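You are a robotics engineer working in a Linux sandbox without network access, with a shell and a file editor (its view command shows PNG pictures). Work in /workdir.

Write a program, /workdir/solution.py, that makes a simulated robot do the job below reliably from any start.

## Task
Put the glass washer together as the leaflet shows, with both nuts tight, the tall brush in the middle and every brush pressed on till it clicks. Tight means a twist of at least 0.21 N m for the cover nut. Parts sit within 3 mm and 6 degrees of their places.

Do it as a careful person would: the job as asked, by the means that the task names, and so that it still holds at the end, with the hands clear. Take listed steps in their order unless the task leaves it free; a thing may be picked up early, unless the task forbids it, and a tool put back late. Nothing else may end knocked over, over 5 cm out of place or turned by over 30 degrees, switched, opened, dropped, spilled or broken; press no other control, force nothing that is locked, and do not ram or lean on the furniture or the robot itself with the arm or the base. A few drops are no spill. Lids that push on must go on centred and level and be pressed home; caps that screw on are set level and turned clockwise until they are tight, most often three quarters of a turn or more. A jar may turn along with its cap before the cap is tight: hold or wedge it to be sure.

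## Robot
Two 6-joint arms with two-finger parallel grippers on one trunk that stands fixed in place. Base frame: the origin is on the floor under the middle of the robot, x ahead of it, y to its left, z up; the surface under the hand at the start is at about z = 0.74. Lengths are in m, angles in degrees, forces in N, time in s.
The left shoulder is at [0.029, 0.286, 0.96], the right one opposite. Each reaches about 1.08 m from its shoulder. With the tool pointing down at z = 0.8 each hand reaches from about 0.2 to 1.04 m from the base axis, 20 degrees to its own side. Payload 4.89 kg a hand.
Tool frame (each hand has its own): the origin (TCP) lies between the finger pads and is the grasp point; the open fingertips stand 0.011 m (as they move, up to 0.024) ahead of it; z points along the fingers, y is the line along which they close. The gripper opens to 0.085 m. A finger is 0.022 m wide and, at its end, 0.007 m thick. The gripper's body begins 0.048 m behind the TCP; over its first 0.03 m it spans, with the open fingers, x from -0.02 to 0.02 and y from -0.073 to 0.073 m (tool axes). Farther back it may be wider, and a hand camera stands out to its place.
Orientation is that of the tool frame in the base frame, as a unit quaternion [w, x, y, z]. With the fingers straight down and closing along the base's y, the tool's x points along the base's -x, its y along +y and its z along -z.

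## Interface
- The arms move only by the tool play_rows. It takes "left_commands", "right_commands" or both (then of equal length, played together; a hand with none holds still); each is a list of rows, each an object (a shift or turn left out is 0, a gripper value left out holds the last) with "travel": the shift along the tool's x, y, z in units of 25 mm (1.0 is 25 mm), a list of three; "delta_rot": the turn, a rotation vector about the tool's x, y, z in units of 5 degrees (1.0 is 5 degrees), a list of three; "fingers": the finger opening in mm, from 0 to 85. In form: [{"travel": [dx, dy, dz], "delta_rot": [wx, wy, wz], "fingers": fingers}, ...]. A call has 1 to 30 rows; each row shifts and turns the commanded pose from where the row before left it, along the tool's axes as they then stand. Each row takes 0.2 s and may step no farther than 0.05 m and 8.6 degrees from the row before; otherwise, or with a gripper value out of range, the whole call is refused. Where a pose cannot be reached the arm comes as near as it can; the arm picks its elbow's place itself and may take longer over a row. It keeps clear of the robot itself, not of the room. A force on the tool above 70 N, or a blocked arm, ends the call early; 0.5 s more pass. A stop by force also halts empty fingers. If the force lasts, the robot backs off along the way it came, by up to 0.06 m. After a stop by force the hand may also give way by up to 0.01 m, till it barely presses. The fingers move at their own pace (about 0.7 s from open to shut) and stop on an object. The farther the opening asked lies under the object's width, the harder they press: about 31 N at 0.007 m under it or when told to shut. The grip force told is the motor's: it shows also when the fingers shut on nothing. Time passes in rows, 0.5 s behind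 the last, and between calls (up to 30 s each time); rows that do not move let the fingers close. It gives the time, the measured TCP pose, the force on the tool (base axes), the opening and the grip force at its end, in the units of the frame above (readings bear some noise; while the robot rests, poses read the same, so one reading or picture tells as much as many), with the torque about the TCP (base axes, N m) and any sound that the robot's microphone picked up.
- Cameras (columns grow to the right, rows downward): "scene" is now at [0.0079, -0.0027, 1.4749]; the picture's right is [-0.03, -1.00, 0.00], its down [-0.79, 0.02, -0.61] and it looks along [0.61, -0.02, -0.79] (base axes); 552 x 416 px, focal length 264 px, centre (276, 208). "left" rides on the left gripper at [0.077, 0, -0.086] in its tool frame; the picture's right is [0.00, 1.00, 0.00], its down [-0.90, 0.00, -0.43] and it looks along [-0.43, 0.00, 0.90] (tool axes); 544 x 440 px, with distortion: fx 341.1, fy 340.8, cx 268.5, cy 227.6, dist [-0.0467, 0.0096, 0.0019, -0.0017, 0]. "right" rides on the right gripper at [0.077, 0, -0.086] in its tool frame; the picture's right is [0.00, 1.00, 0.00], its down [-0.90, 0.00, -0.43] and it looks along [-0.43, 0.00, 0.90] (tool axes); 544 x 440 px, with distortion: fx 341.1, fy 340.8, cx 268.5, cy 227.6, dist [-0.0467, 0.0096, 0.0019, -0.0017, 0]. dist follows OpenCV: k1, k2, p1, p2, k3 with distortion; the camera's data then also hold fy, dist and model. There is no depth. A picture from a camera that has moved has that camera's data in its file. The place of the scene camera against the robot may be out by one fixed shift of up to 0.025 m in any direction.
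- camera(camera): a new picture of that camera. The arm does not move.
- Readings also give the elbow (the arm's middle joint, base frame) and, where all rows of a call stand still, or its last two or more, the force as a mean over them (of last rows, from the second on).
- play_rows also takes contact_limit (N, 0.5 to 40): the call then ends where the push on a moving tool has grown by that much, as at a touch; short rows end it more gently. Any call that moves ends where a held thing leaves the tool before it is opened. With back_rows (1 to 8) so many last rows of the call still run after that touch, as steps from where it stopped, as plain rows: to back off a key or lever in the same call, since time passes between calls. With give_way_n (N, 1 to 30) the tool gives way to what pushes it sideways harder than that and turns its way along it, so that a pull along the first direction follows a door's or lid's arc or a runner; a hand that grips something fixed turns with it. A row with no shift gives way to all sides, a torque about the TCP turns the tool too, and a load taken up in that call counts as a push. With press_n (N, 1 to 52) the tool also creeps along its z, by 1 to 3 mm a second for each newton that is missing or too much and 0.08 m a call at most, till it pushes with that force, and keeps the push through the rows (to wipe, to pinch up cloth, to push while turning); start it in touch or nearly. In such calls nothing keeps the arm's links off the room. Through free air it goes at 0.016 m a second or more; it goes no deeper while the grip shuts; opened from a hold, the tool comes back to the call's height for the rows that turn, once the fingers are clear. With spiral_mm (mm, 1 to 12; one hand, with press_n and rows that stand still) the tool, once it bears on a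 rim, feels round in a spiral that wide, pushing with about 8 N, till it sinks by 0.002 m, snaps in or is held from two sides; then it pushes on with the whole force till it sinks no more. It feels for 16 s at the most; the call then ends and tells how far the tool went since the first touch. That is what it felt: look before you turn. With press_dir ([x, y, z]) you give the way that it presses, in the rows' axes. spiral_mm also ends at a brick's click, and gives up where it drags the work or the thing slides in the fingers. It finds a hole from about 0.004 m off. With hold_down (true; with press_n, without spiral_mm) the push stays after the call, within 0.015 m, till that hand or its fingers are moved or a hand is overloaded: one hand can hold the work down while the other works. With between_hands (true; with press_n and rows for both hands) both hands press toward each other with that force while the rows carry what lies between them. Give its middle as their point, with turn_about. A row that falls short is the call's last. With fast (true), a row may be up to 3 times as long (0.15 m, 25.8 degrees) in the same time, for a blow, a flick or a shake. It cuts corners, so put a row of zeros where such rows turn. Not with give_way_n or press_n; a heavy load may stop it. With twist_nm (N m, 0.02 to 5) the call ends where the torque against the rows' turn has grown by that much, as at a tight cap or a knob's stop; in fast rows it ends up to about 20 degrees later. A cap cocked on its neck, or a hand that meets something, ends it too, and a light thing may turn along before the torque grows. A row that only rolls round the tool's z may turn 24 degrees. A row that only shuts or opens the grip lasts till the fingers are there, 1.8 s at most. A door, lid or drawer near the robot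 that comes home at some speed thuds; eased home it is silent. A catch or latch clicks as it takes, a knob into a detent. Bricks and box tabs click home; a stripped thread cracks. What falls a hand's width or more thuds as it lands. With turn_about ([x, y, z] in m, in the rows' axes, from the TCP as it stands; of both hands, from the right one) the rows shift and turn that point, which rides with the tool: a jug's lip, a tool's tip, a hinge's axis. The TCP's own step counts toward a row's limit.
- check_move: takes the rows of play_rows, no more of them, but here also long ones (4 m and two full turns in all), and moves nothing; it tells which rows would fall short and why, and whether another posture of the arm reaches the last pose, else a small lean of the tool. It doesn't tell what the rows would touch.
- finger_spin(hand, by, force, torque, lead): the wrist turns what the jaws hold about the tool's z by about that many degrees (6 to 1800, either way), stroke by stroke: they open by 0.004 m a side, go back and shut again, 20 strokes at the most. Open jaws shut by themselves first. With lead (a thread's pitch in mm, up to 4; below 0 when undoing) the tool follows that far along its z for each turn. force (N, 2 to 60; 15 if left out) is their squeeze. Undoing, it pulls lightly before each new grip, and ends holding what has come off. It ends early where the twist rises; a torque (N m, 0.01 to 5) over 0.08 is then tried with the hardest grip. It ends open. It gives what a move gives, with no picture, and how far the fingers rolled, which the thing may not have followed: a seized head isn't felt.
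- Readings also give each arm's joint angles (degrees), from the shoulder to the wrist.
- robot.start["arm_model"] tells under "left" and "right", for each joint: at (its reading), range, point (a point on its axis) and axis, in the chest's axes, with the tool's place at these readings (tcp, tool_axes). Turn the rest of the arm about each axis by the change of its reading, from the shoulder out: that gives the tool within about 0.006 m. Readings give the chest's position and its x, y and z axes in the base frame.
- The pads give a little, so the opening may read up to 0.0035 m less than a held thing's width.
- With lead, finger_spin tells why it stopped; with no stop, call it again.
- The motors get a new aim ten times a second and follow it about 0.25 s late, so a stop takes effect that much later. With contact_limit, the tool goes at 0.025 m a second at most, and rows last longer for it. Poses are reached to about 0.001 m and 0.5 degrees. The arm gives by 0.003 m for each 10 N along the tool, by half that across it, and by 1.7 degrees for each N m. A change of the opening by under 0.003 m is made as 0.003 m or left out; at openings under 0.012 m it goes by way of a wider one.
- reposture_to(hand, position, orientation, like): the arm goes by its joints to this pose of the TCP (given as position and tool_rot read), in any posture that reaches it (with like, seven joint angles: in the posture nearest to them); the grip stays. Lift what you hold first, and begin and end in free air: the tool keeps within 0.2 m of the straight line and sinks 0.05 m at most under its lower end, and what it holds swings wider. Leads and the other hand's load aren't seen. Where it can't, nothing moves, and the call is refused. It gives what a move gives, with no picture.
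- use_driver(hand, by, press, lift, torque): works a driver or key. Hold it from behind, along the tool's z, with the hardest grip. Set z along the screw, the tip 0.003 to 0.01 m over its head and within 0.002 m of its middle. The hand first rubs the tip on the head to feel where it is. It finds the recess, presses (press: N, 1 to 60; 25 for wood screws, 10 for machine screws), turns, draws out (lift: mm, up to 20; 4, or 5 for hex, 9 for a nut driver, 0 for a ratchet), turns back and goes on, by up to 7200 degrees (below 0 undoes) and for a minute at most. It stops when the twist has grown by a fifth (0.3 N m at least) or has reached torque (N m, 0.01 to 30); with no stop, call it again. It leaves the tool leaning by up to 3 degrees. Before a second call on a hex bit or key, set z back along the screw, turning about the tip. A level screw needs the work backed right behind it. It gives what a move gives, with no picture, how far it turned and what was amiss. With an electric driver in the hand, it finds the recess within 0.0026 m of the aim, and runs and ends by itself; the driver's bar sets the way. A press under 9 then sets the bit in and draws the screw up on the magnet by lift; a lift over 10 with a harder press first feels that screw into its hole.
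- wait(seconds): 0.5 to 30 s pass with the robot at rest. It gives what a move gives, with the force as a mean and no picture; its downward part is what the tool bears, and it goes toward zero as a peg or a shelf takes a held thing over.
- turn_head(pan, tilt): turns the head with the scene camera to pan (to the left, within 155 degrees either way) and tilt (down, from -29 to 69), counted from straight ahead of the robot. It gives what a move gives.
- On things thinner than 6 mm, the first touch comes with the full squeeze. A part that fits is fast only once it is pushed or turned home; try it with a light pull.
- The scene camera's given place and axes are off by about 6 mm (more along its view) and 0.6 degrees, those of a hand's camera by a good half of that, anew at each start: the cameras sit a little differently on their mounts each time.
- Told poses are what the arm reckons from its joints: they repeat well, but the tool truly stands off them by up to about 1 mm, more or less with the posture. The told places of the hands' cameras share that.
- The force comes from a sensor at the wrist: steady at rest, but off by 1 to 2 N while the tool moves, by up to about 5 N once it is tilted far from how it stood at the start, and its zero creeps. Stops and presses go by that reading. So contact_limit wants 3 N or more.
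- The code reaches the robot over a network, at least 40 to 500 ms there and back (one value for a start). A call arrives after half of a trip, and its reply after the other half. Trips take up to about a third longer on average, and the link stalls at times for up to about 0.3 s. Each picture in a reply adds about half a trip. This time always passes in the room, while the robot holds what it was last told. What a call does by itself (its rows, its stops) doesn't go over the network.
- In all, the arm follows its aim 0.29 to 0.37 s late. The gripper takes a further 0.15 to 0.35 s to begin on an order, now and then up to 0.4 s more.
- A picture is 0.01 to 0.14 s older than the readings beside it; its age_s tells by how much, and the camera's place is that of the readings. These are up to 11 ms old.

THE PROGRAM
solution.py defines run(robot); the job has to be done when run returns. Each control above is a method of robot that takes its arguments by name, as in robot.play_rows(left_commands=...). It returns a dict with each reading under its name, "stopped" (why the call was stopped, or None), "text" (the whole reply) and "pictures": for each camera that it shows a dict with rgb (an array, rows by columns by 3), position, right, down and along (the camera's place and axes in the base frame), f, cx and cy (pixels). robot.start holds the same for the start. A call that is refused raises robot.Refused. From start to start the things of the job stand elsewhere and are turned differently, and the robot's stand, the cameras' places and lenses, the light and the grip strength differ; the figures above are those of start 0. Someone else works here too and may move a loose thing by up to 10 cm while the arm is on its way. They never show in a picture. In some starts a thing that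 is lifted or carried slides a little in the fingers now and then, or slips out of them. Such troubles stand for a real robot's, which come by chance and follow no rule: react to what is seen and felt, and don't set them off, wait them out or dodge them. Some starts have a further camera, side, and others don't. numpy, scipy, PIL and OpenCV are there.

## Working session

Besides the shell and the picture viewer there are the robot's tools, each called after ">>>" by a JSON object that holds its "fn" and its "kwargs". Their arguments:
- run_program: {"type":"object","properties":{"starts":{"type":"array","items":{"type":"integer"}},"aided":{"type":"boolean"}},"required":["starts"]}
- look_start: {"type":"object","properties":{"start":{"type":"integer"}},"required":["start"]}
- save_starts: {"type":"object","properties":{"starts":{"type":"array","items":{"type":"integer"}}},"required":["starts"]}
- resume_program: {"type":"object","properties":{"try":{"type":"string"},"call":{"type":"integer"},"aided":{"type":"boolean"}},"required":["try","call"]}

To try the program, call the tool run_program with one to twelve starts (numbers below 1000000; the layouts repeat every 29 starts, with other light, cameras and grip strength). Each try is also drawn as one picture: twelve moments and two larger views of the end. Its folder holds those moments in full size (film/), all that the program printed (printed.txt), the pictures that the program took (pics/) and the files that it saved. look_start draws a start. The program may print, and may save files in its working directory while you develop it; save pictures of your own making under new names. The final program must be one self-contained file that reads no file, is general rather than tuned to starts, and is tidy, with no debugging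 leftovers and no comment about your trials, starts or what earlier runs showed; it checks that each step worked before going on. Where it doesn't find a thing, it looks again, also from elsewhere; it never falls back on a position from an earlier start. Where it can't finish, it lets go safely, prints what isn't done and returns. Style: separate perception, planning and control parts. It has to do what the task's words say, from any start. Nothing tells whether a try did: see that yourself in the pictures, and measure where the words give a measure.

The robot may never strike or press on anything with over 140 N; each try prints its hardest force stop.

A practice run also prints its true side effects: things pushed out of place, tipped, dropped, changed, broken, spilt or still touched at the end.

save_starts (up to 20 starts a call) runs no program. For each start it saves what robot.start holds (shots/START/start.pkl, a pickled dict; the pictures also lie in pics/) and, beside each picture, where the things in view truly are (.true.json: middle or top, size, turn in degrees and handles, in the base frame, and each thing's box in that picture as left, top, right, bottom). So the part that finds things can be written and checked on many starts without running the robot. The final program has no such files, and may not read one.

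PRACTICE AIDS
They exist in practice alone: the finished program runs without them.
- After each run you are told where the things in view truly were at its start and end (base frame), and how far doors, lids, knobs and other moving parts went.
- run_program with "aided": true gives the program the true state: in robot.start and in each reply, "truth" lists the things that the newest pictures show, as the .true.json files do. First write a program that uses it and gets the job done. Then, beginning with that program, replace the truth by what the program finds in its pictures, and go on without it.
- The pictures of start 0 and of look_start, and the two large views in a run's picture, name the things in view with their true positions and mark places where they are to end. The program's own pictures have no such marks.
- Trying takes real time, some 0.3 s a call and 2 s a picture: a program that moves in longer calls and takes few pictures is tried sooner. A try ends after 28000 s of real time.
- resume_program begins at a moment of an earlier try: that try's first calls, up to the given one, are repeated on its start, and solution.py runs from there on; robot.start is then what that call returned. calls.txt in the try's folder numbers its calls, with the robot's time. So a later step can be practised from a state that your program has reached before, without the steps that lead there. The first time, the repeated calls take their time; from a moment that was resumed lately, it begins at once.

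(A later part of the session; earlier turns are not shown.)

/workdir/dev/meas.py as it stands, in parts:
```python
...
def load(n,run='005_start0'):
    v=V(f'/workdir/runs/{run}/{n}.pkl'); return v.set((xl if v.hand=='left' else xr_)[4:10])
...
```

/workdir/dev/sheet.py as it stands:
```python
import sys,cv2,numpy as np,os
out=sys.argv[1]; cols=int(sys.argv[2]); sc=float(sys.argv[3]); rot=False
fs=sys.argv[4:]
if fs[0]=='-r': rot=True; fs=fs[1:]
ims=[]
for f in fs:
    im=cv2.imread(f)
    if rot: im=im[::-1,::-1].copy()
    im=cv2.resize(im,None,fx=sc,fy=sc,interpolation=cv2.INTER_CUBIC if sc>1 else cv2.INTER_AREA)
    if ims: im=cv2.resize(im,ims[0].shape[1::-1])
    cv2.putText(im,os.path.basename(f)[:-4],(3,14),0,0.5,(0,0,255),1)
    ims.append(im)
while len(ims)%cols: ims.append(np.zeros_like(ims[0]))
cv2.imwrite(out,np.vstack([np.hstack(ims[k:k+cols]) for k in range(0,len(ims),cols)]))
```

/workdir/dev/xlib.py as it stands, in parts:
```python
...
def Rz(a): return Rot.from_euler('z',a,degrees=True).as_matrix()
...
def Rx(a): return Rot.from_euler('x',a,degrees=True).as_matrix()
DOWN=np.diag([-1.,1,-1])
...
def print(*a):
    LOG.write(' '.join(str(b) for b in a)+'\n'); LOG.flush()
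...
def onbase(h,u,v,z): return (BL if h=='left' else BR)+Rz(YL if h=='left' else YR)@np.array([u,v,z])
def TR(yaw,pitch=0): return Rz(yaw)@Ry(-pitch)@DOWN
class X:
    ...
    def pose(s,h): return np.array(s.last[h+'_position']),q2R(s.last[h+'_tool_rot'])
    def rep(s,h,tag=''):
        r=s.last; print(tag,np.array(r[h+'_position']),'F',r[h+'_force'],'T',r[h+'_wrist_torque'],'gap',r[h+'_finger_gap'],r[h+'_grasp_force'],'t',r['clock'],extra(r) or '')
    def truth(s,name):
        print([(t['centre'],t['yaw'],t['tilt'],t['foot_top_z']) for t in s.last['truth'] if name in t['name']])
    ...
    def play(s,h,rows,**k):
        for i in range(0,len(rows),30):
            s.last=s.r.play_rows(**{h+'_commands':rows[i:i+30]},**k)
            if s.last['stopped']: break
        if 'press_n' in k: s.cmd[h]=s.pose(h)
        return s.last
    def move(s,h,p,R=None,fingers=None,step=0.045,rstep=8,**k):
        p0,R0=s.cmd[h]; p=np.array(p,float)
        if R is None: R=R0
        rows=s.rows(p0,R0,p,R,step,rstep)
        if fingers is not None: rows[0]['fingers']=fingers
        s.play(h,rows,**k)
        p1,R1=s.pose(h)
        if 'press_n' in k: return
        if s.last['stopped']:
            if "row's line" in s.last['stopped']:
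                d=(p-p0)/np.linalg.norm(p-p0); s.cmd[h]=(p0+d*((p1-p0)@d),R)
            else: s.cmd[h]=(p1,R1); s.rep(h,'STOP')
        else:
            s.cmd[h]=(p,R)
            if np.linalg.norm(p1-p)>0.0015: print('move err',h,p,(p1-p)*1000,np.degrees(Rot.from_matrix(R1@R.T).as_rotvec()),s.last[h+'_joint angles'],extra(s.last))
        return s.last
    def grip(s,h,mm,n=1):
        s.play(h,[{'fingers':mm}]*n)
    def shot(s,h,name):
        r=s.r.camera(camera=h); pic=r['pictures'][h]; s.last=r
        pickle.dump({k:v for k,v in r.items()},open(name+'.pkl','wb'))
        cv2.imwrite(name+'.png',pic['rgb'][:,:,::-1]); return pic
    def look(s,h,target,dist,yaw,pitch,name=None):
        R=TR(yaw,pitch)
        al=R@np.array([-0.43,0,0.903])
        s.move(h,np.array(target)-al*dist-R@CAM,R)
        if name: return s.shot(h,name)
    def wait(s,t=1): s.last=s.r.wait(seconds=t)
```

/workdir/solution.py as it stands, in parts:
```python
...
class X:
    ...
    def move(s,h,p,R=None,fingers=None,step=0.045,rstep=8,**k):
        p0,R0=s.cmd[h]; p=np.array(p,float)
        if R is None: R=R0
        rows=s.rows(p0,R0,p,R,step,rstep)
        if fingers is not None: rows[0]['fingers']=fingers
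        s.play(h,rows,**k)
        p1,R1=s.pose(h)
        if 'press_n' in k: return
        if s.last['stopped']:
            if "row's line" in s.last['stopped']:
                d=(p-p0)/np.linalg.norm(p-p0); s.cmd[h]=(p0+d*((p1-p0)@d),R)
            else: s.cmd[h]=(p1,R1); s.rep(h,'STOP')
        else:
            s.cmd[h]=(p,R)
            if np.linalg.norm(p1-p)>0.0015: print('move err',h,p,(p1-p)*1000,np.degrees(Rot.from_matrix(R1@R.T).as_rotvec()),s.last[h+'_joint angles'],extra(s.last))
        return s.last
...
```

View /tmp/a.png

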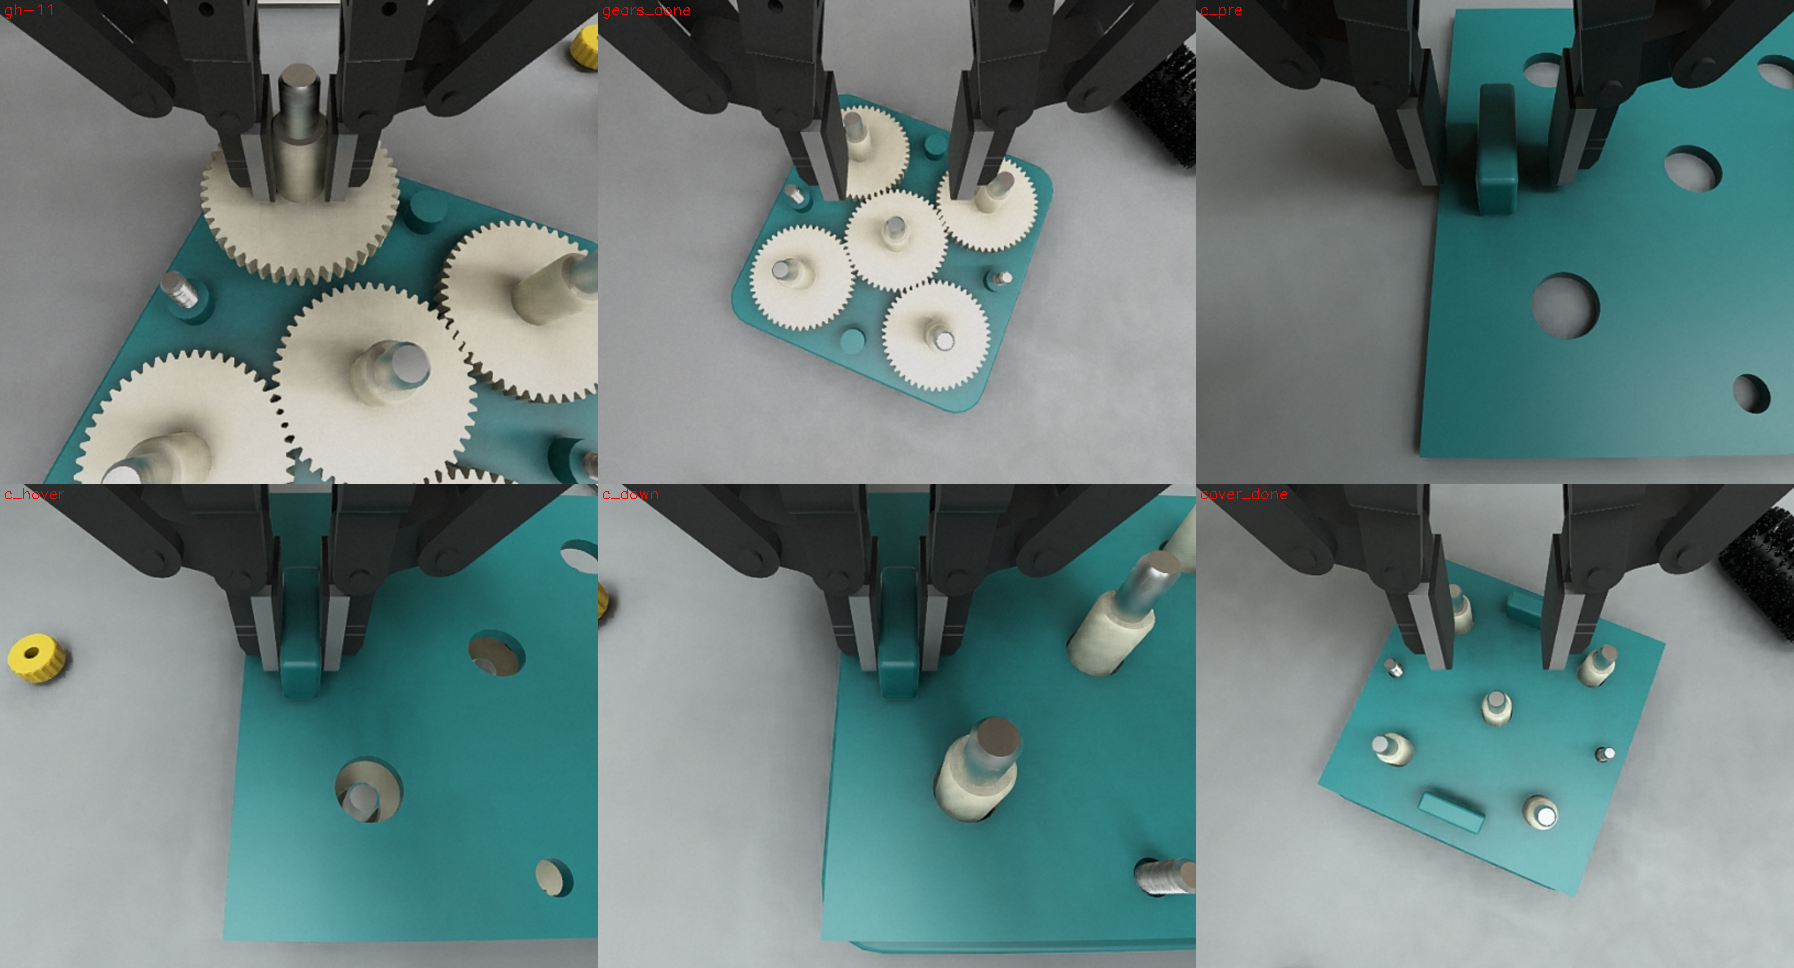

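```bash
cd /workdir; cat dev/xlib.py > solution.py; cat >> solution.py <<'E'
def run(robot):
    x=X(robot); h='right'
    x.move('left',[0.5,0.3,1.0],DOWN)
    N=np.array([0.772,-0.213,0.7665])
    x.move(h,N+[0,0,0.1],DOWN,fingers=50); x.move(h,N); x.shot(h,'n_pre'); x.grip(h,20); x.rep(h,'nut'); x.move(h,N+[0,0,0.1]); x.shot(h,'n_up')
    P=onbase(h,0.075,0,0.036+0.0265)
    x.move(h,P+[0,0,0.07]); x.move(h,P+[0,0,0.024]); x.shot(h,'n_hover'); x.truth('nut')
    x.move(h,P,contact_limit=4); x.rep(h,'touch'); x.truth('nut')
    x.play(h,[{}]*3,press_n=6,spiral_mm=3); x.rep(h,'spiral'); x.shot(h,'n_on'); x.truth('nut')
    x.look('left',P+[0,0,-0.02],0.27,-75,35,'n_side0')
    for i in range(8):
        x.last=robot.finger_spin(hand=h,by=360,force=15,torque=0.3,lead=1.25); x.cmd[h]=x.pose(h); x.rep(h,f'spin{i}'); print(x.last[h+'_joint angles'])
        if i==0: print(x.last['text'])
        x.shot('left',f'n_side{i+1}'); x.truth('nut')
        if x.last['stopped']: break
E
```

```text
(no output)
```

>>> {"fn": "resume_program", "kwargs": {"try": "007_start0", "call": 73, "aided": true}}

```text
start 0: the program ran to its end; ended at 340 s after 31 calls; force stops 0; side effects: none; picture: runs/008_start0/film.png
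truly, at the start (base frame, m): glass washer base middle [0.571, -0.046, 0.767], turned -113.0 degrees; brush gear middle [0.606, 0.212, 0.769], turned 31.0 degrees; brush gear middle [0.42, 0.182, 0.769], turned 33.0 degrees; brush gear middle [0.603, -0.405, 0.769], turned 18.0 degrees; brush gear middle [0.436, -0.252, 0.769], turned 178.0 degrees; brush gear middle [0.551, -0.252, 0.769], turned -56.0 degrees; gear cover middle [0.476, 0.398, 0.753], turned 172.0 degrees; tall brush middle [0.459, -0.461, 0.766], turned 164.0 degrees; short brush middle [0.785, -0.424, 0.766], turned -38.0 degrees; short brush middle [0.676, -0.27, 0.766], turned 37.0 degrees; short brush middle [0.673, 0.368, 0.766], turned 2.0 degrees; short brush middle [0.702, 0.51, 0.766], turned 52.0 degrees; cover nut middle [0.375, 0.091, 0.749], turned 6.0 degrees; cover nut middle [0.772, -0.213, 0.749], turned 178.0 degrees; leaflet middle [0.918, 0.031, 0.873], turned -90.0 degrees
truly, at the end (base frame, m): glass washer base middle [0.571, -0.046, 0.767], turned -113.0 degrees; brush gear middle [0.571, -0.046, 0.789], turned 31.0 degrees; brush gear middle [0.545, 0.019, 0.789], turned 33.0 degrees; brush gear middle [0.598, -0.111, 0.789], turned 17.0 degrees; brush gear middle [0.506, -0.072, 0.789], turned 178.0 degrees; brush gear middle [0.636, -0.019, 0.789], turned -56.0 degrees; gear cover middle [0.571, -0.045, 0.785], turned -113.0 degrees; tall brush middle [0.459, -0.461, 0.766], turned 164.0 degrees; short brush middle [0.785, -0.424, 0.766], turned -38.0 degrees; short brush middle [0.676, -0.27, 0.766], turned 37.0 degrees; cover nut middle [0.375, 0.091, 0.749], turned 6.0 degrees; cover nut middle [0.542, -0.115, 0.785], turned 155.0 degrees; leaflet middle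 [0.918, 0.031, 0.873], turned -90.0 degrees
```

```bash
cd /workdir/runs/008*; cut -c1-430 log.txt | grep -v '^\(left_\|right_\|chest\)' | sed "s/{'stopped': \"stopped in row . (.* hand): the force on the tool changed.*/TOUCH/"; tail -1 calls.txt; python3 ../../dev/sheet.py /tmp/a.png 3 1.0 -r n_pre.png n_hover.png n_side0.png n_side1.png n_side3.png n_side8.png
```

```text
move err left [0.5 0.3 1. ] [-0.5 -0.1  1.9] [ 0.     -0.3438  0.1146] [-1.8, -4.3, 0.0, 115.3, 111.2, 90.0, -1.6] {}
nut [ 0.7725 -0.2128  0.7661] F [-0.7, -0.5, 1.9] T [0.07, -0.08, 0.0] gap 0.0285 30.3 t 113.7 
[([0.375, 0.091, 0.749], 6.0, 0, [0.74, 0.757]), ([0.542, -0.115, 0.809], 178.0, 1, [0.8, 0.817])]
touch [ 0.5424 -0.1143  0.8103] F [0.5, -0.2, 1.6] T [0.05, 0.01, 0.02] gap 0.0285 30.5 t 120.3 TOUCH
[([0.375, 0.091, 0.749], 6.0, 0, [0.74, 0.757]), ([0.542, -0.115, 0.793], 178.0, 0, [0.784, 0.801])]
spiral [ 0.5424 -0.1143  0.8102] F [1.3, 0.8, 1.1] T [0.0, 0.08, -0.02] gap 0.0285 30.3 t 125.6 {'stopped': 'stopped in row 3 (right hand): it sank and bears again, or is held from two sides; the commanded pose is now the measured one', 'the right tool went since the first touch': [0.0, -0.0001, -0.0001]}
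[([0.375, 0.091, 0.749], 6.0, 0, [0.74, 0.757]), ([0.542, -0.115, 0.793], 178.0, 0, [0.784, 0.801])]
spin0 [ 0.5428 -0.1143  0.8091] F [0.0, 0.0, 1.0] T [0.0, 0.01, 0.0] gap 0.042 0.0 t 159.0 {'fingers rolled': 360.0, 'strokes': 4}
[18.8, 26.7, 0.0, 110.7, 137.2, 90.1, 18.7]
clock: 159.0
head pan, tilt: [-1.6, 52.2]
fingers rolled: 360.0
strokes: 4
[([0.375, 0.091, 0.749], 6.0, 0, [0.74, 0.757]), ([0.542, -0.115, 0.792], 178.0, 0, [0.783, 0.8])]
spin1 [ 0.5424 -0.1144  0.8079] F [0.0, 0.2, 0.7] T [-0.04, 0.0, 0.01] gap 0.0423 0.1 t 190.2 {'fingers rolled': 360.0, 'strokes': 4}
[19.1, 26.9, 0.0, 110.4, 136.8, 90.7, 18.9]
[([0.375, 0.091, 0.749], 6.0, 0, [0.74, 0.757]), ([0.542, -0.115, 0.79], 178.0, 0, [0.782, 0.799])]
spin2 [ 0.5422 -0.114   0.8067] F [-0.3, -0.3, 0.4] T [0.06, -0.04, 0.0] gap 0.0423 0.0 t 220.2 {'fingers rolled': 360.0, 'strokes': 4}
[19.5, 27.2, 0.0, 110.0, 136.2, 91.5, 19.1]
[([0.375, 0.091, 0.749], 6.0, 0, [0.74, 0.757]), ([0.542, -0.115, 0.789], 177.0, 0, [0.781, 0.798])]
spin3 [ 0.5418 -0.115   0.805 ] F [0.8, 0.4, 1.1] T [-0.07, 0.11, 0.01] gap 0.042 0.0 t 251.3 {'fingers rolled': 360.0, 'strokes': 4}
[19.7, 27.4, 0.0, 110.1, 136.4, 92.1, 18.7]
[([0.375, 0.091, 0.749], 6.0, 0, [0.74, 0.757]), ([0.542, -0.115, 0.788], 175.0, 0, [0.779, 0.796])]
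spin4 [ 0.5425 -0.1137  0.8038] F [-0.1, -0.5, 0.2] T [0.07, 0.0, 0.01] gap 0.0429 0.1 t 282.2 {'fingers rolled': 360.0, 'strokes': 4}
[20.0, 27.7, 0.0, 109.7, 136.2, 92.6, 18.6]
[([0.375, 0.091, 0.749], 6.0, 0, [0.74, 0.757]), ([0.542, -0.115, 0.787], 169.0, 0, [0.778, 0.795])]
spin5 [ 0.5423 -0.1136  0.803 ] F [-0.5, -0.5, -0.1] T [0.07, -0.06, 0.02] gap 0.0417 0.1 t 313.6 {'fingers rolled': 360.0, 'strokes': 4}
[20.0, 27.8, 0.0, 109.7, 136.4, 92.7, 18.7]
[([0.375, 0.091, 0.749], 6.0, 0, [0.74, 0.757]), ([0.542, -0.115, 0.785], 166.0, 0, [0.777, 0.794])]
spin6 [ 0.5425 -0.1139  0.8032] F [-0.7, 0.1, 1.0] T [-0.03, -0.1, 0.01] gap 0.0417 0.1 t 327.2 {'stopped': 'the twist at the wrist rose to the torque asked for', 'fingers rolled': 0.0, 'strokes': 2}
[19.5, 27.5, 0.0, 110.3, 137.2, 91.5, 26.8]
[([0.375, 0.091, 0.749], 6.0, 0, [0.74, 0.757]), ([0.542, -0.115, 0.785], 157.0, 0, [0.777, 0.794])]
spin7 [ 0.5428 -0.1142  0.8033] F [-0.2, 0.7, 0.7] T [-0.1, -0.01, 0.02] gap 0.0417 0.0 t 340.4 {'stopped': 'the twist at the wrist rose to the torque asked for', 'fingers rolled': 0.0, 'strokes': 2}
[19.1, 27.4, 0.0, 110.7, 137.8, 90.7, 28.6]
[([0.375, 0.091, 0.749], 6.0, 0, [0.74, 0.757]), ([0.542, -0.115, 0.785], 155.0, 0, [0.777, 0.794])]
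104 340.4 s camera
```

View /tmp/a.png

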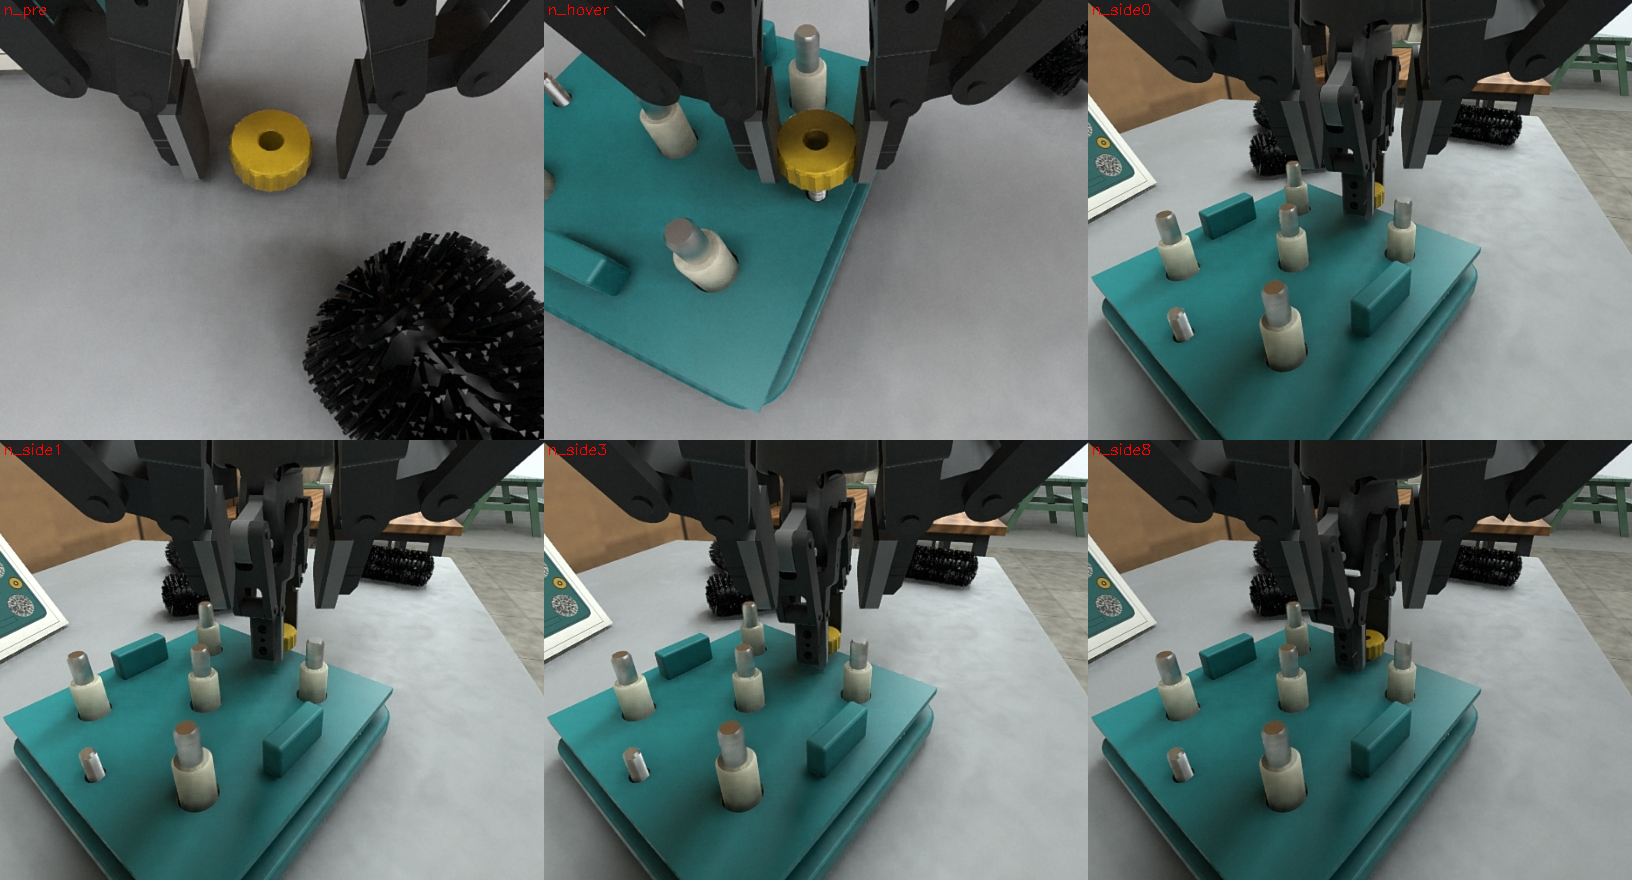

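```bash
cd /workdir; cat dev/xlib.py > solution.py; cat >> solution.py <<'E'
def transfer(x,a,b,c,yaw,L,tag):
    sg=1 if a=='left' else -1
    u=Rz(yaw)@[1,0,0]; sa=L-0.070; sb=L-0.022
    G=np.r_[c,0.768]+u*(sa-L/2)
    x.move(a,G+[0,0,0.15],TR(yaw),fingers=80); x.move(a,G); x.shot(a,tag+'pre'); x.grip(a,40); x.rep(a,'grip')
    x.move(a,G+[0,0,0.2]); x.wait(); x.rep(a,'up'); x.shot(a,tag+'up'); x.truth(' brush')
    H=np.array([0.5,0.0,1.08]); RA=TR(-90*sg,45); RB=Rx(45*sg)@DOWN; d=RB[:,2]
    Pb=H+RA[:,2]*0.002-d*(sb-sa)
    x.move(b,Pb-d*0.09,RB,fingers=80)
    x.move(a,H+[0,0.1*sg,0],TR(-90*sg,0)); x.move(a,H,RA); x.shot(a,tag+'A'); x.shot(b,tag+'B0'); x.truth(' brush'); print(x.last['left_joint angles'],x.last['right_joint angles'])
    x.move(b,Pb,contact_limit=8); x.rep(b,'b at'); x.shot(a,tag+'A1'); x.shot(b,tag+'B1')
    x.grip(b,40); x.rep(b,'b grip'); x.rep(a,'a')
    x.grip(a,80); x.rep(b,'b holds'); x.shot(a,tag+'A2'); x.shot(b,tag+'B2')
    x.move(a,H-RA[:,2]*0.08); x.shot(a,tag+'A3'); x.move(a,[0.5,0.35*sg,1.1],DOWN)
    return sb
def insert(x,b,u,v,sb,yaw,tag,off=(0,0,0)):
    P=onbase(b,u,v,0.06+sb)+off
    x.move(b,P+[0,0,0.16],TR(yaw)); x.move(b,P+[0,0,0.026]); x.shot(b,tag+'hover'); x.truth(' brush')
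    x.move(b,P+[0,0,-0.005],contact_limit=4); x.rep(b,'touch'); print('P',P)
    x.play(b,[{}]*3,press_n=8,spiral_mm=6); x.rep(b,'spiral8'); x.shot(b,tag+'sp'); x.truth(' brush')
    for f in (14,20,26,32):
        x.play(b,[{}]*8,press_n=f); x.rep(b,f'press{f}')
        if 'click' in x.last['text']: print(x.last['text'].split('\n')[-3:]); break
    x.shot(b,tag+'pr'); x.truth(' brush')
    x.move(b,x.pose(b)[0]+[0,0,0.012],contact_limit=x.last[b+'_force'][2]+5); x.rep(b,'pull')
    x.grip(b,62); x.move(b,P+[0,0,0.16]); x.shot(b,tag+'off'); x.truth(' brush')
def run(robot):
    x=X(robot)
    x.move('left',[0.5,0.3,1.0],DOWN)
    sb=transfer(x,'right','left',[0.459,-0.461],164,0.155,'t')
    insert(x,'left',0,0,sb,0,'t')
    x.move('left',[0.5,0.3,1.1],DOWN)
    sb=transfer(x,'left','right',[0.673,0.368],2,0.115,'s')
    insert(x,'right',0.0496,-0.0496,sb,22,'s',(0.003,0,0))
E
```

```text
(no output)
```

>>> {"fn": "resume_program", "kwargs": {"try": "007_start0", "call": 73, "aided": true}}

```text
start 0: the program crashed; ended at 126 s after 13 calls; force stops 0; side effects: washer brush0 is still touched; picture: runs/009_start0/film.png
truly, at the start (base frame, m): glass washer base middle [0.571, -0.046, 0.767], turned -113.0 degrees; brush gear middle [0.606, 0.212, 0.769], turned 31.0 degrees; brush gear middle [0.42, 0.182, 0.769], turned 33.0 degrees; brush gear middle [0.603, -0.405, 0.769], turned 18.0 degrees; brush gear middle [0.436, -0.252, 0.769], turned 178.0 degrees; brush gear middle [0.551, -0.252, 0.769], turned -56.0 degrees; gear cover middle [0.476, 0.398, 0.753], turned 172.0 degrees; tall brush middle [0.459, -0.461, 0.766], turned 164.0 degrees; short brush middle [0.785, -0.424, 0.766], turned -38.0 degrees; short brush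 middle [0.676, -0.27, 0.766], turned 37.0 degrees; short brush middle [0.673, 0.368, 0.766], turned 2.0 degrees; short brush middle [0.702, 0.51, 0.766], turned 52.0 degrees; cover nut middle [0.375, 0.091, 0.749], turned 6.0 degrees; cover nut middle [0.772, -0.213, 0.749], turned 178.0 degrees; leaflet middle [0.918, 0.031, 0.873], turned -90.0 degrees
truly, at the end (base frame, m): glass washer base middle [0.571, -0.046, 0.767], turned -113.0 degrees; brush gear middle [0.571, -0.046, 0.789], turned 31.0 degrees; brush gear middle [0.545, 0.019, 0.789], turned 33.0 degrees; brush gear middle [0.598, -0.11, 0.789], turned 18.0 degrees; brush gear middle [0.506, -0.072, 0.789], turned 178.0 degrees; brush gear middle [0.637, -0.019, 0.789], turned -56.0 degrees; gear cover middle [0.571, -0.045, 0.785], turned -113.0 degrees; tall brush middle [0.604, -0.011, 1.071], turned -117.0 degrees; short brush middle [0.785, -0.424, 0.766], turned -38.0 degrees; short brush middle [0.676, -0.27, 0.766], turned 37.0 degrees; short brush middle [0.673, 0.368, 0.766], turned 2.0 degrees; short brush middle [0.702, 0.51, 0.766], turned 52.0 degrees; cover nut middle [0.375, 0.091, 0.749], turned 6.0 degrees; cover nut middle [0.772, -0.213, 0.749], turned 178.0 degrees; leaflet middle [0.918, 0.031, 0.873], turned -90.0 degrees
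Traceback (most recent call last):
  File "solution.py", line 100, in run
    sb=transfer(x,'right','left',[0.459,-0.461],164,0.155,'t')
  File "solution.py", line 80, in transfer
    x.move(a,H+[0,0.1*sg,0],TR(-90*sg,0)); x.move(a,H,RA); x.shot(a,tag+'A'); x.shot(b,tag+'B0'); x.truth(' brush'); print(x.last['left_joint angles'],x.last['right_joint angles'])
                                                                                                                           ~~~~~~^^^^^^^^^^^^^^^^^^^^^
KeyError: 'left_joint angles'
```

```bash
cd /workdir/runs/009*; cut -c1-430 log.txt | grep -v '^\(left_\|right_\|chest\)' | sed "s/{'stopped': \"stopped in row . (.* hand): the force on the tool changed.*/TOUCH/; s/, (\[0.[0-9]*, -\?0.[0-9]*, 0.766\], [-0-9.]*, 90, \[0.74, 0.792\])//g"; tail -1 calls.txt; python3 ../../dev/sheet.py /tmp/a.png 4 0.85 -r tup.png tA1.png tB1.png tA3.png thover.png tpr.png sup.png sA.png sB0.png sB2.png shover.png soff.png
```

```text
move err left [0.5 0.3 1. ] [-1.3  0.2  1.9] [ 0.     -0.2292  0.1146] [-1.8, -4.4, 0.0, 115.4, 111.2, 90.0, -1.7] {}
move err right [ 0.4518 -0.4589  0.918 ] [8.0095 9.8327 6.    ] [ -0.2593  -0.1954 -12.2392] [-23.6, -6.8, 0.0, 130.3, 123.9, 90.1, -175.4] {'right hand out of reach, approached as far as the arm can': 'row 20 (row 20: joint 6 at its end (1 is at the shoulder); short by 0.006 m and 4.0 degrees)'}
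move err right [ 0.4518 -0.4589  0.768 ] [7.7095 9.3327 6.4   ] [ -0.1456  -0.2114 -12.2392] [-23.7, 14.9, 0.0, 139.8, 155.0, 90.1, -175.4] {}
grip [ 0.4597 -0.4497  0.7743] F [0.2, -0.2, 2.0] T [0.05, 0.03, 0.03] gap 0.0531 30.7 t 115.8 
move err right [ 0.4518 -0.4589  0.968 ] [ 8.0095 10.0327  5.7   ] [ -0.2593  -0.1954 -12.2392] [-23.6, -10.9, 0.0, 125.3, 114.7, 90.1, -175.3] {}
up [ 0.4597 -0.4489  0.9741] F [-0.3, 0.0, -0.7] T [0.01, -0.03, 0.0] gap 0.0531 30.5 t 119.1 
[([0.466, -0.452, 0.965], -113.0, 90, [0.935, 0.996])]
move err right [ 0.5  -0.1   1.08] [82.4 -7.5  4.2] [ -0.4057   0.2434 -12.09  ] [18.2, 14.5, 0.0, 82.1, 96.2, 90.2, -59.7] {}
move err right [0.5  0.   1.08] [103.5 -10.7   4.2] [ -0.2609   0.2864 -12.3614] [11.8, 12.8, 0.0, 100.6, 135.3, 50.0, -57.7] {}
[([0.604, -0.011, 1.071], -117.0, 45, [0.994, 1.149])]
86 126.0 s camera[ WARN:0@0.015] global loadsave.cpp:275 findDecoder imread_('tA1.png'): can't open/read file: check file path/integrity
Traceback (most recent call last):
  File "/workdir/runs/009_start0/../../dev/sheet.py", line 8, in <module>
    if rot: im=im[::-1,::-1].copy()
               ~~^^^^^^^^^^^
TypeError: 'NoneType' object is not subscriptable
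```

View /tmp/a.png

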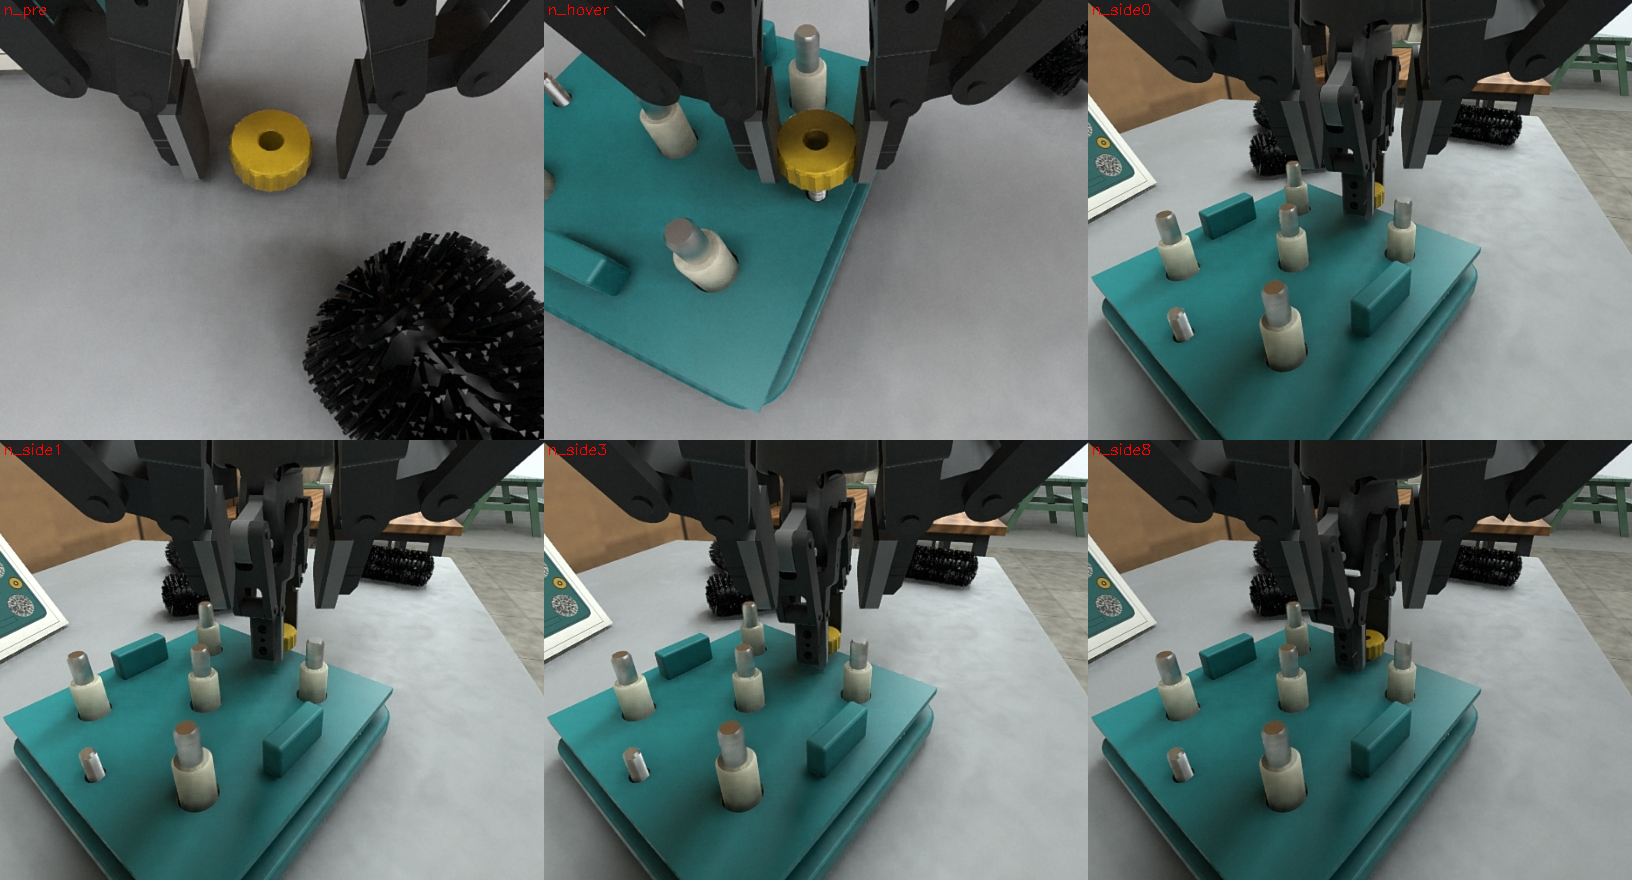

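```bash
cd /workdir; python3 - <<'E'
import pickle
for n in ['tA','tB0','tup']:
    d=pickle.load(open(f'runs/009_start0/{n}.pkl','rb')); print(n,list(d.keys()))
s=open('solution.py').read()
s=s.replace("print(x.last['left_joint angles'],x.last['right_joint angles'])","print(x.last.get('left_joint angles'),x.last.get('right_joint angles'))")
s=s.replace("    x.move(a,G+[0,0,0.15],TR(yaw),fingers=80)","    x.move(a,G+[0,0,0.15],TR(yaw/2)); x.move(a,G+[0,0,0.15],TR(yaw),fingers=80)")
s=s.replace("    x.move(a,H+[0,0.1*sg,0],TR(-90*sg,0));","    x.move(a,G+[0,0,0.25],TR((yaw-90*sg)/2)); x.move(a,H+[0,0.1*sg,0],TR(-90*sg,0));")
s=s.replace("[0.459,-0.461],164,","[0.459,-0.461],-194,")
s=s.replace("s.last[h+'_joint angles']","s.last.get(h+'_joint angles')")
open('solution.py','w').write(s)
E
```

```text
tA ['stopped', 'text', 'taken', 'truth', 'pictures']
tB0 ['stopped', 'text', 'taken', 'truth', 'pictures']
tup ['stopped', 'text', 'taken', 'truth', 'pictures']
```

>>> {"fn": "resume_program", "kwargs": {"try": "007_start0", "call": 73, "aided": true}}

```text
start 0: the program crashed; ended at 179 s after 36 calls; force stops 0; side effects: washer brush0 is still touched; picture: runs/010_start0/film.png
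truly, at the start (base frame, m): glass washer base middle [0.571, -0.046, 0.767], turned -113.0 degrees; brush gear middle [0.606, 0.212, 0.769], turned 31.0 degrees; brush gear middle [0.42, 0.182, 0.769], turned 33.0 degrees; brush gear middle [0.603, -0.405, 0.769], turned 18.0 degrees; brush gear middle [0.436, -0.252, 0.769], turned 178.0 degrees; brush gear middle [0.551, -0.252, 0.769], turned -56.0 degrees; gear cover middle [0.476, 0.398, 0.753], turned 172.0 degrees; tall brush middle [0.459, -0.461, 0.766], turned 164.0 degrees; short brush middle [0.785, -0.424, 0.766], turned -38.0 degrees; short brush middle [0.676, -0.27, 0.766], turned 37.0 degrees; short brush middle [0.673, 0.368, 0.766], turned 2.0 degrees; short brush middle [0.702, 0.51, 0.766], turned 52.0 degrees; cover nut middle [0.375, 0.091, 0.749], turned 6.0 degrees; cover nut middle [0.772, -0.213, 0.749], turned 178.0 degrees; leaflet middle [0.918, 0.031, 0.873], turned -90.0 degrees
truly, at the end (base frame, m): glass washer base middle [0.571, -0.046, 0.767], turned -113.0 degrees; brush gear middle [0.571, -0.046, 0.789], turned 35.0 degrees; brush gear middle [0.545, 0.019, 0.789], turned 33.0 degrees; brush gear middle [0.598, -0.11, 0.789], turned 18.0 degrees; brush gear middle [0.506, -0.072, 0.789], turned 178.0 degrees; brush gear middle [0.637, -0.019, 0.789], turned -56.0 degrees; gear cover middle [0.571, -0.045, 0.785], turned -113.0 degrees; tall brush middle [0.568, -0.048, 0.878], turned -89.0 degrees; short brush middle [0.785, -0.424, 0.766], turned -38.0 degrees; short brush middle [0.676, -0.27, 0.766], turned 37.0 degrees; short brush middle [0.673, 0.368, 0.766], turned 2.0 degrees; cover nut middle [0.375, 0.091, 0.749], turned 6.0 degrees; cover nut middle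 [0.772, -0.213, 0.749], turned 178.0 degrees; leaflet middle [0.918, 0.031, 0.873], turned -90.0 degrees
Traceback (most recent call last):
  File "solution.py", line 101, in run
    insert(x,'left',0,0,sb,0,'t')
    ~~~~~~^^^^^^^^^^^^^^^^^^^^^^^
  File "solution.py", line 95, in insert
    x.move(b,x.pose(b)[0]+[0,0,0.012],contact_limit=x.last[b+'_force'][2]+5); x.rep(b,'pull')
             ~~~~~~^^^
  File "solution.py", line 24, in pose
    def pose(s,h): return np.array(s.last[h+'_position']),q2R(s.last[h+'_tool_rot'])
                                   ~~~~~~^^^^^^^^^^^^^^^
KeyError: 'left_position'
```

```bash
cd /workdir/runs/010*; cut -c1-430 log.txt | grep -v '^\(left_\|right_\|chest\)' | sed "s/{'stopped': \"stopped in row . (.* hand): the force on the tool changed.*/TOUCH/; s/, (\[0.[0-9]*, -\?0.[0-9]*, 0.766\], [-0-9.]*, 90, \[0.74, 0.792\])//g"; tail -1 calls.txt; python3 ../../dev/sheet.py /tmp/a.png 4 0.85 -r tup.png tA1.png tB1.png tA3.png thover.png tpr.png sup.png sA.png sB0.png sB2.png shover.png soff.png
```

```text
move err left [0.5 0.3 1. ] [-1.3  0.2  1.9] [ 0.     -0.2292  0.1146] [-1.8, -4.4, 0.0, 115.4, 111.2, 90.0, -1.7] {}
grip [ 0.4515 -0.4591  0.7672] F [-0.5, -0.1, 1.9] T [0.01, -0.04, 0.0] gap 0.0519 30.8 t 118.2 
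up [ 0.4512 -0.4591  0.9676] F [0.2, -1.0, -1.0] T [0.14, 0.04, -0.02] gap 0.0519 30.3 t 121.6 
[([0.459, -0.461, 0.966], 74.0, 90, [0.94, 0.993])]
move err left [0.5    0.099  1.1762] [-1.3    -0.4949  1.0335] [ 0.4827 -0.0182  0.2554] [2.3, -6.3, 0.0, 101.7, 97.8, 45.5, 3.5] {}
[([0.499, -0.006, 1.072], -89.0, 45, [0.998, 1.146])]
None None
b at [0.4993 0.0352 1.1131] F [-0.5, 0.7, -0.3] T [-0.12, -0.08, 0.04] gap 0.0804 0.1 t 138.8 
b grip [0.4993 0.0354 1.1132] F [-0.5, 1.5, 0.1] T [-0.08, -0.1, 0.06] gap 0.0519 30.5 t 140.5 
a [0.4992 0.0001 1.0797] F [2.2, -1.5, -0.6] T [0.05, 0.24, 0.21] gap 0.0519 31.1 t 140.5 
b holds [0.4993 0.0352 1.1129] F [-0.3, 0.3, 0.1] T [-0.02, -0.06, 0.03] gap 0.0519 30.4 t 142.0 
[([0.571, -0.046, 0.901], -89.0, 1, [0.823, 0.979])]
touch [ 0.5713 -0.0463  0.9372] F [0.3, 0.5, 1.4] T [0.0, -0.13, 0.01] gap 0.0519 31.0 t 152.1 TOUCH
P [ 0.5714 -0.0462  0.933 ]
spiral8 [ 0.5658 -0.0489  0.9372] F [2.4, 2.1, 6.2] T [0.19, -0.18, 0.01] gap 0.0519 30.7 t 169.5 {'the left tool went since the first touch': [-0.0053, -0.0027, 0.0002]}
[([0.568, -0.048, 0.879], -89.0, 2, [0.801, 0.958])]
press14 [ 0.5655 -0.0487  0.9359] F [1.9, 2.7, 14.1] T [0.31, -0.24, 0.02] gap 0.0519 30.6 t 171.9 
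press20 [ 0.5658 -0.0484  0.9352] F [2.2, 3.3, 20.7] T [0.32, -0.04, 0.02] gap 0.0519 31.2 t 174.3 {'heard': 'snap'}
press26 [ 0.5658 -0.0485  0.9352] F [1.3, 4.2, 26.8] T [0.34, 0.02, 0.03] gap 0.0519 31.1 t 176.6 
press32 [ 0.5657 -0.0482  0.9342] F [0.4, 4.8, 30.8] T [0.3, -0.06, 0.01] gap 0.0519 30.3 t 178.9 
[([0.568, -0.048, 0.878], -89.0, 2, [0.799, 0.957])]
109 179.0 s camera[ WARN:0@0.052] global loadsave.cpp:275 findDecoder imread_('sup.png'): can't open/read file: check file path/integrity
Traceback (most recent call last):
  File "/workdir/runs/010_start0/../../dev/sheet.py", line 8, in <module>
    if rot: im=im[::-1,::-1].copy()
               ~~^^^^^^^^^^^
TypeError: 'NoneType' object is not subscriptable
```

```bash
cd /workdir; python3 - <<'E'
for f in ('solution.py','dev/xlib.py'):
    s=open(f).read()
    s=s.replace("pic=r['pictures'][h]; s.last=r","pic=r['pictures'][h]; s.last={**s.last,'truth':r.get('truth')}; r={**s.last,**r}")
    s=s.replace("    x.play(b,[{}]*3,press_n=8,spiral_mm=6); x.rep(b,'spiral8')","    if x.pose(b)[0][2]>P[2]+0.012: x.play(b,[{}]*3,press_n=8,spiral_mm=6)\n    x.rep(b,'spiral8')")
    s=s.replace("for f in (14,20,26,32):","for f in (12,16,20,26):").replace("if 'click' in x.last['text']: print(x.last['text'].split('\\n')[-3:]); break","pass")
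    s=s.replace("contact_limit=x.last[b+'_force'][2]+5); x.rep(b,'pull')","contact_limit=x.last[b+'_force'][2]+5); x.rep(b,'pull'); x.truth('gear')")
    open(f,'w').write(s)
E
```

```text
(no output)
```

>>> {"fn": "resume_program", "kwargs": {"try": "007_start0", "call": 73, "aided": true}}

```text
start 0: the program ran to its end; ended at 225 s after 79 calls; force stops 0; side effects: none; picture: runs/011_start0/film.png
truly, at the start (base frame, m): glass washer base middle [0.571, -0.046, 0.767], turned -113.0 degrees; brush gear middle [0.606, 0.212, 0.769], turned 31.0 degrees; brush gear middle [0.42, 0.182, 0.769], turned 33.0 degrees; brush gear middle [0.603, -0.405, 0.769], turned 18.0 degrees; brush gear middle [0.436, -0.252, 0.769], turned 178.0 degrees; brush gear middle [0.551, -0.252, 0.769], turned -56.0 degrees; gear cover middle [0.476, 0.398, 0.753], turned 172.0 degrees; tall brush middle [0.459, -0.461, 0.766], turned 164.0 degrees; short brush middle [0.785, -0.424, 0.766], turned -38.0 degrees; short brush middle [0.676, -0.27, 0.766], turned 37.0 degrees; short brush middle [0.673, 0.368, 0.766], turned 2.0 degrees; short brush middle [0.702, 0.51, 0.766], turned 52.0 degrees; cover nut middle [0.375, 0.091, 0.749], turned 6.0 degrees; cover nut middle [0.772, -0.213, 0.749], turned 178.0 degrees; leaflet middle [0.918, 0.031, 0.873], turned -90.0 degrees
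truly, at the end (base frame, m): glass washer base middle [0.571, -0.046, 0.767], turned -113.0 degrees; brush gear middle [0.545, 0.019, 0.789], turned 33.0 degrees; brush gear middle [0.598, -0.11, 0.789], turned 18.0 degrees; brush gear middle [0.507, -0.072, 0.789], turned 177.0 degrees; brush gear middle [0.637, -0.019, 0.789], turned -56.0 degrees; gear cover middle [0.571, -0.045, 0.785], turned -113.0 degrees; tall brush middle [0.571, -0.046, 0.878], turned -89.0 degrees; short brush middle [0.785, -0.424, 0.766], turned -38.0 degrees; short brush middle [0.676, -0.27, 0.766], turned 37.0 degrees; short brush middle [0.507, -0.072, 0.858], turned 111.0 degrees; short brush middle [0.702, 0.51, 0.766], turned 52.0 degrees; cover nut middle [0.375, 0.091, 0.749], turned 6.0 degrees; cover nut middle [0.772, -0.213, 0.749], turned 178.0 degrees
```

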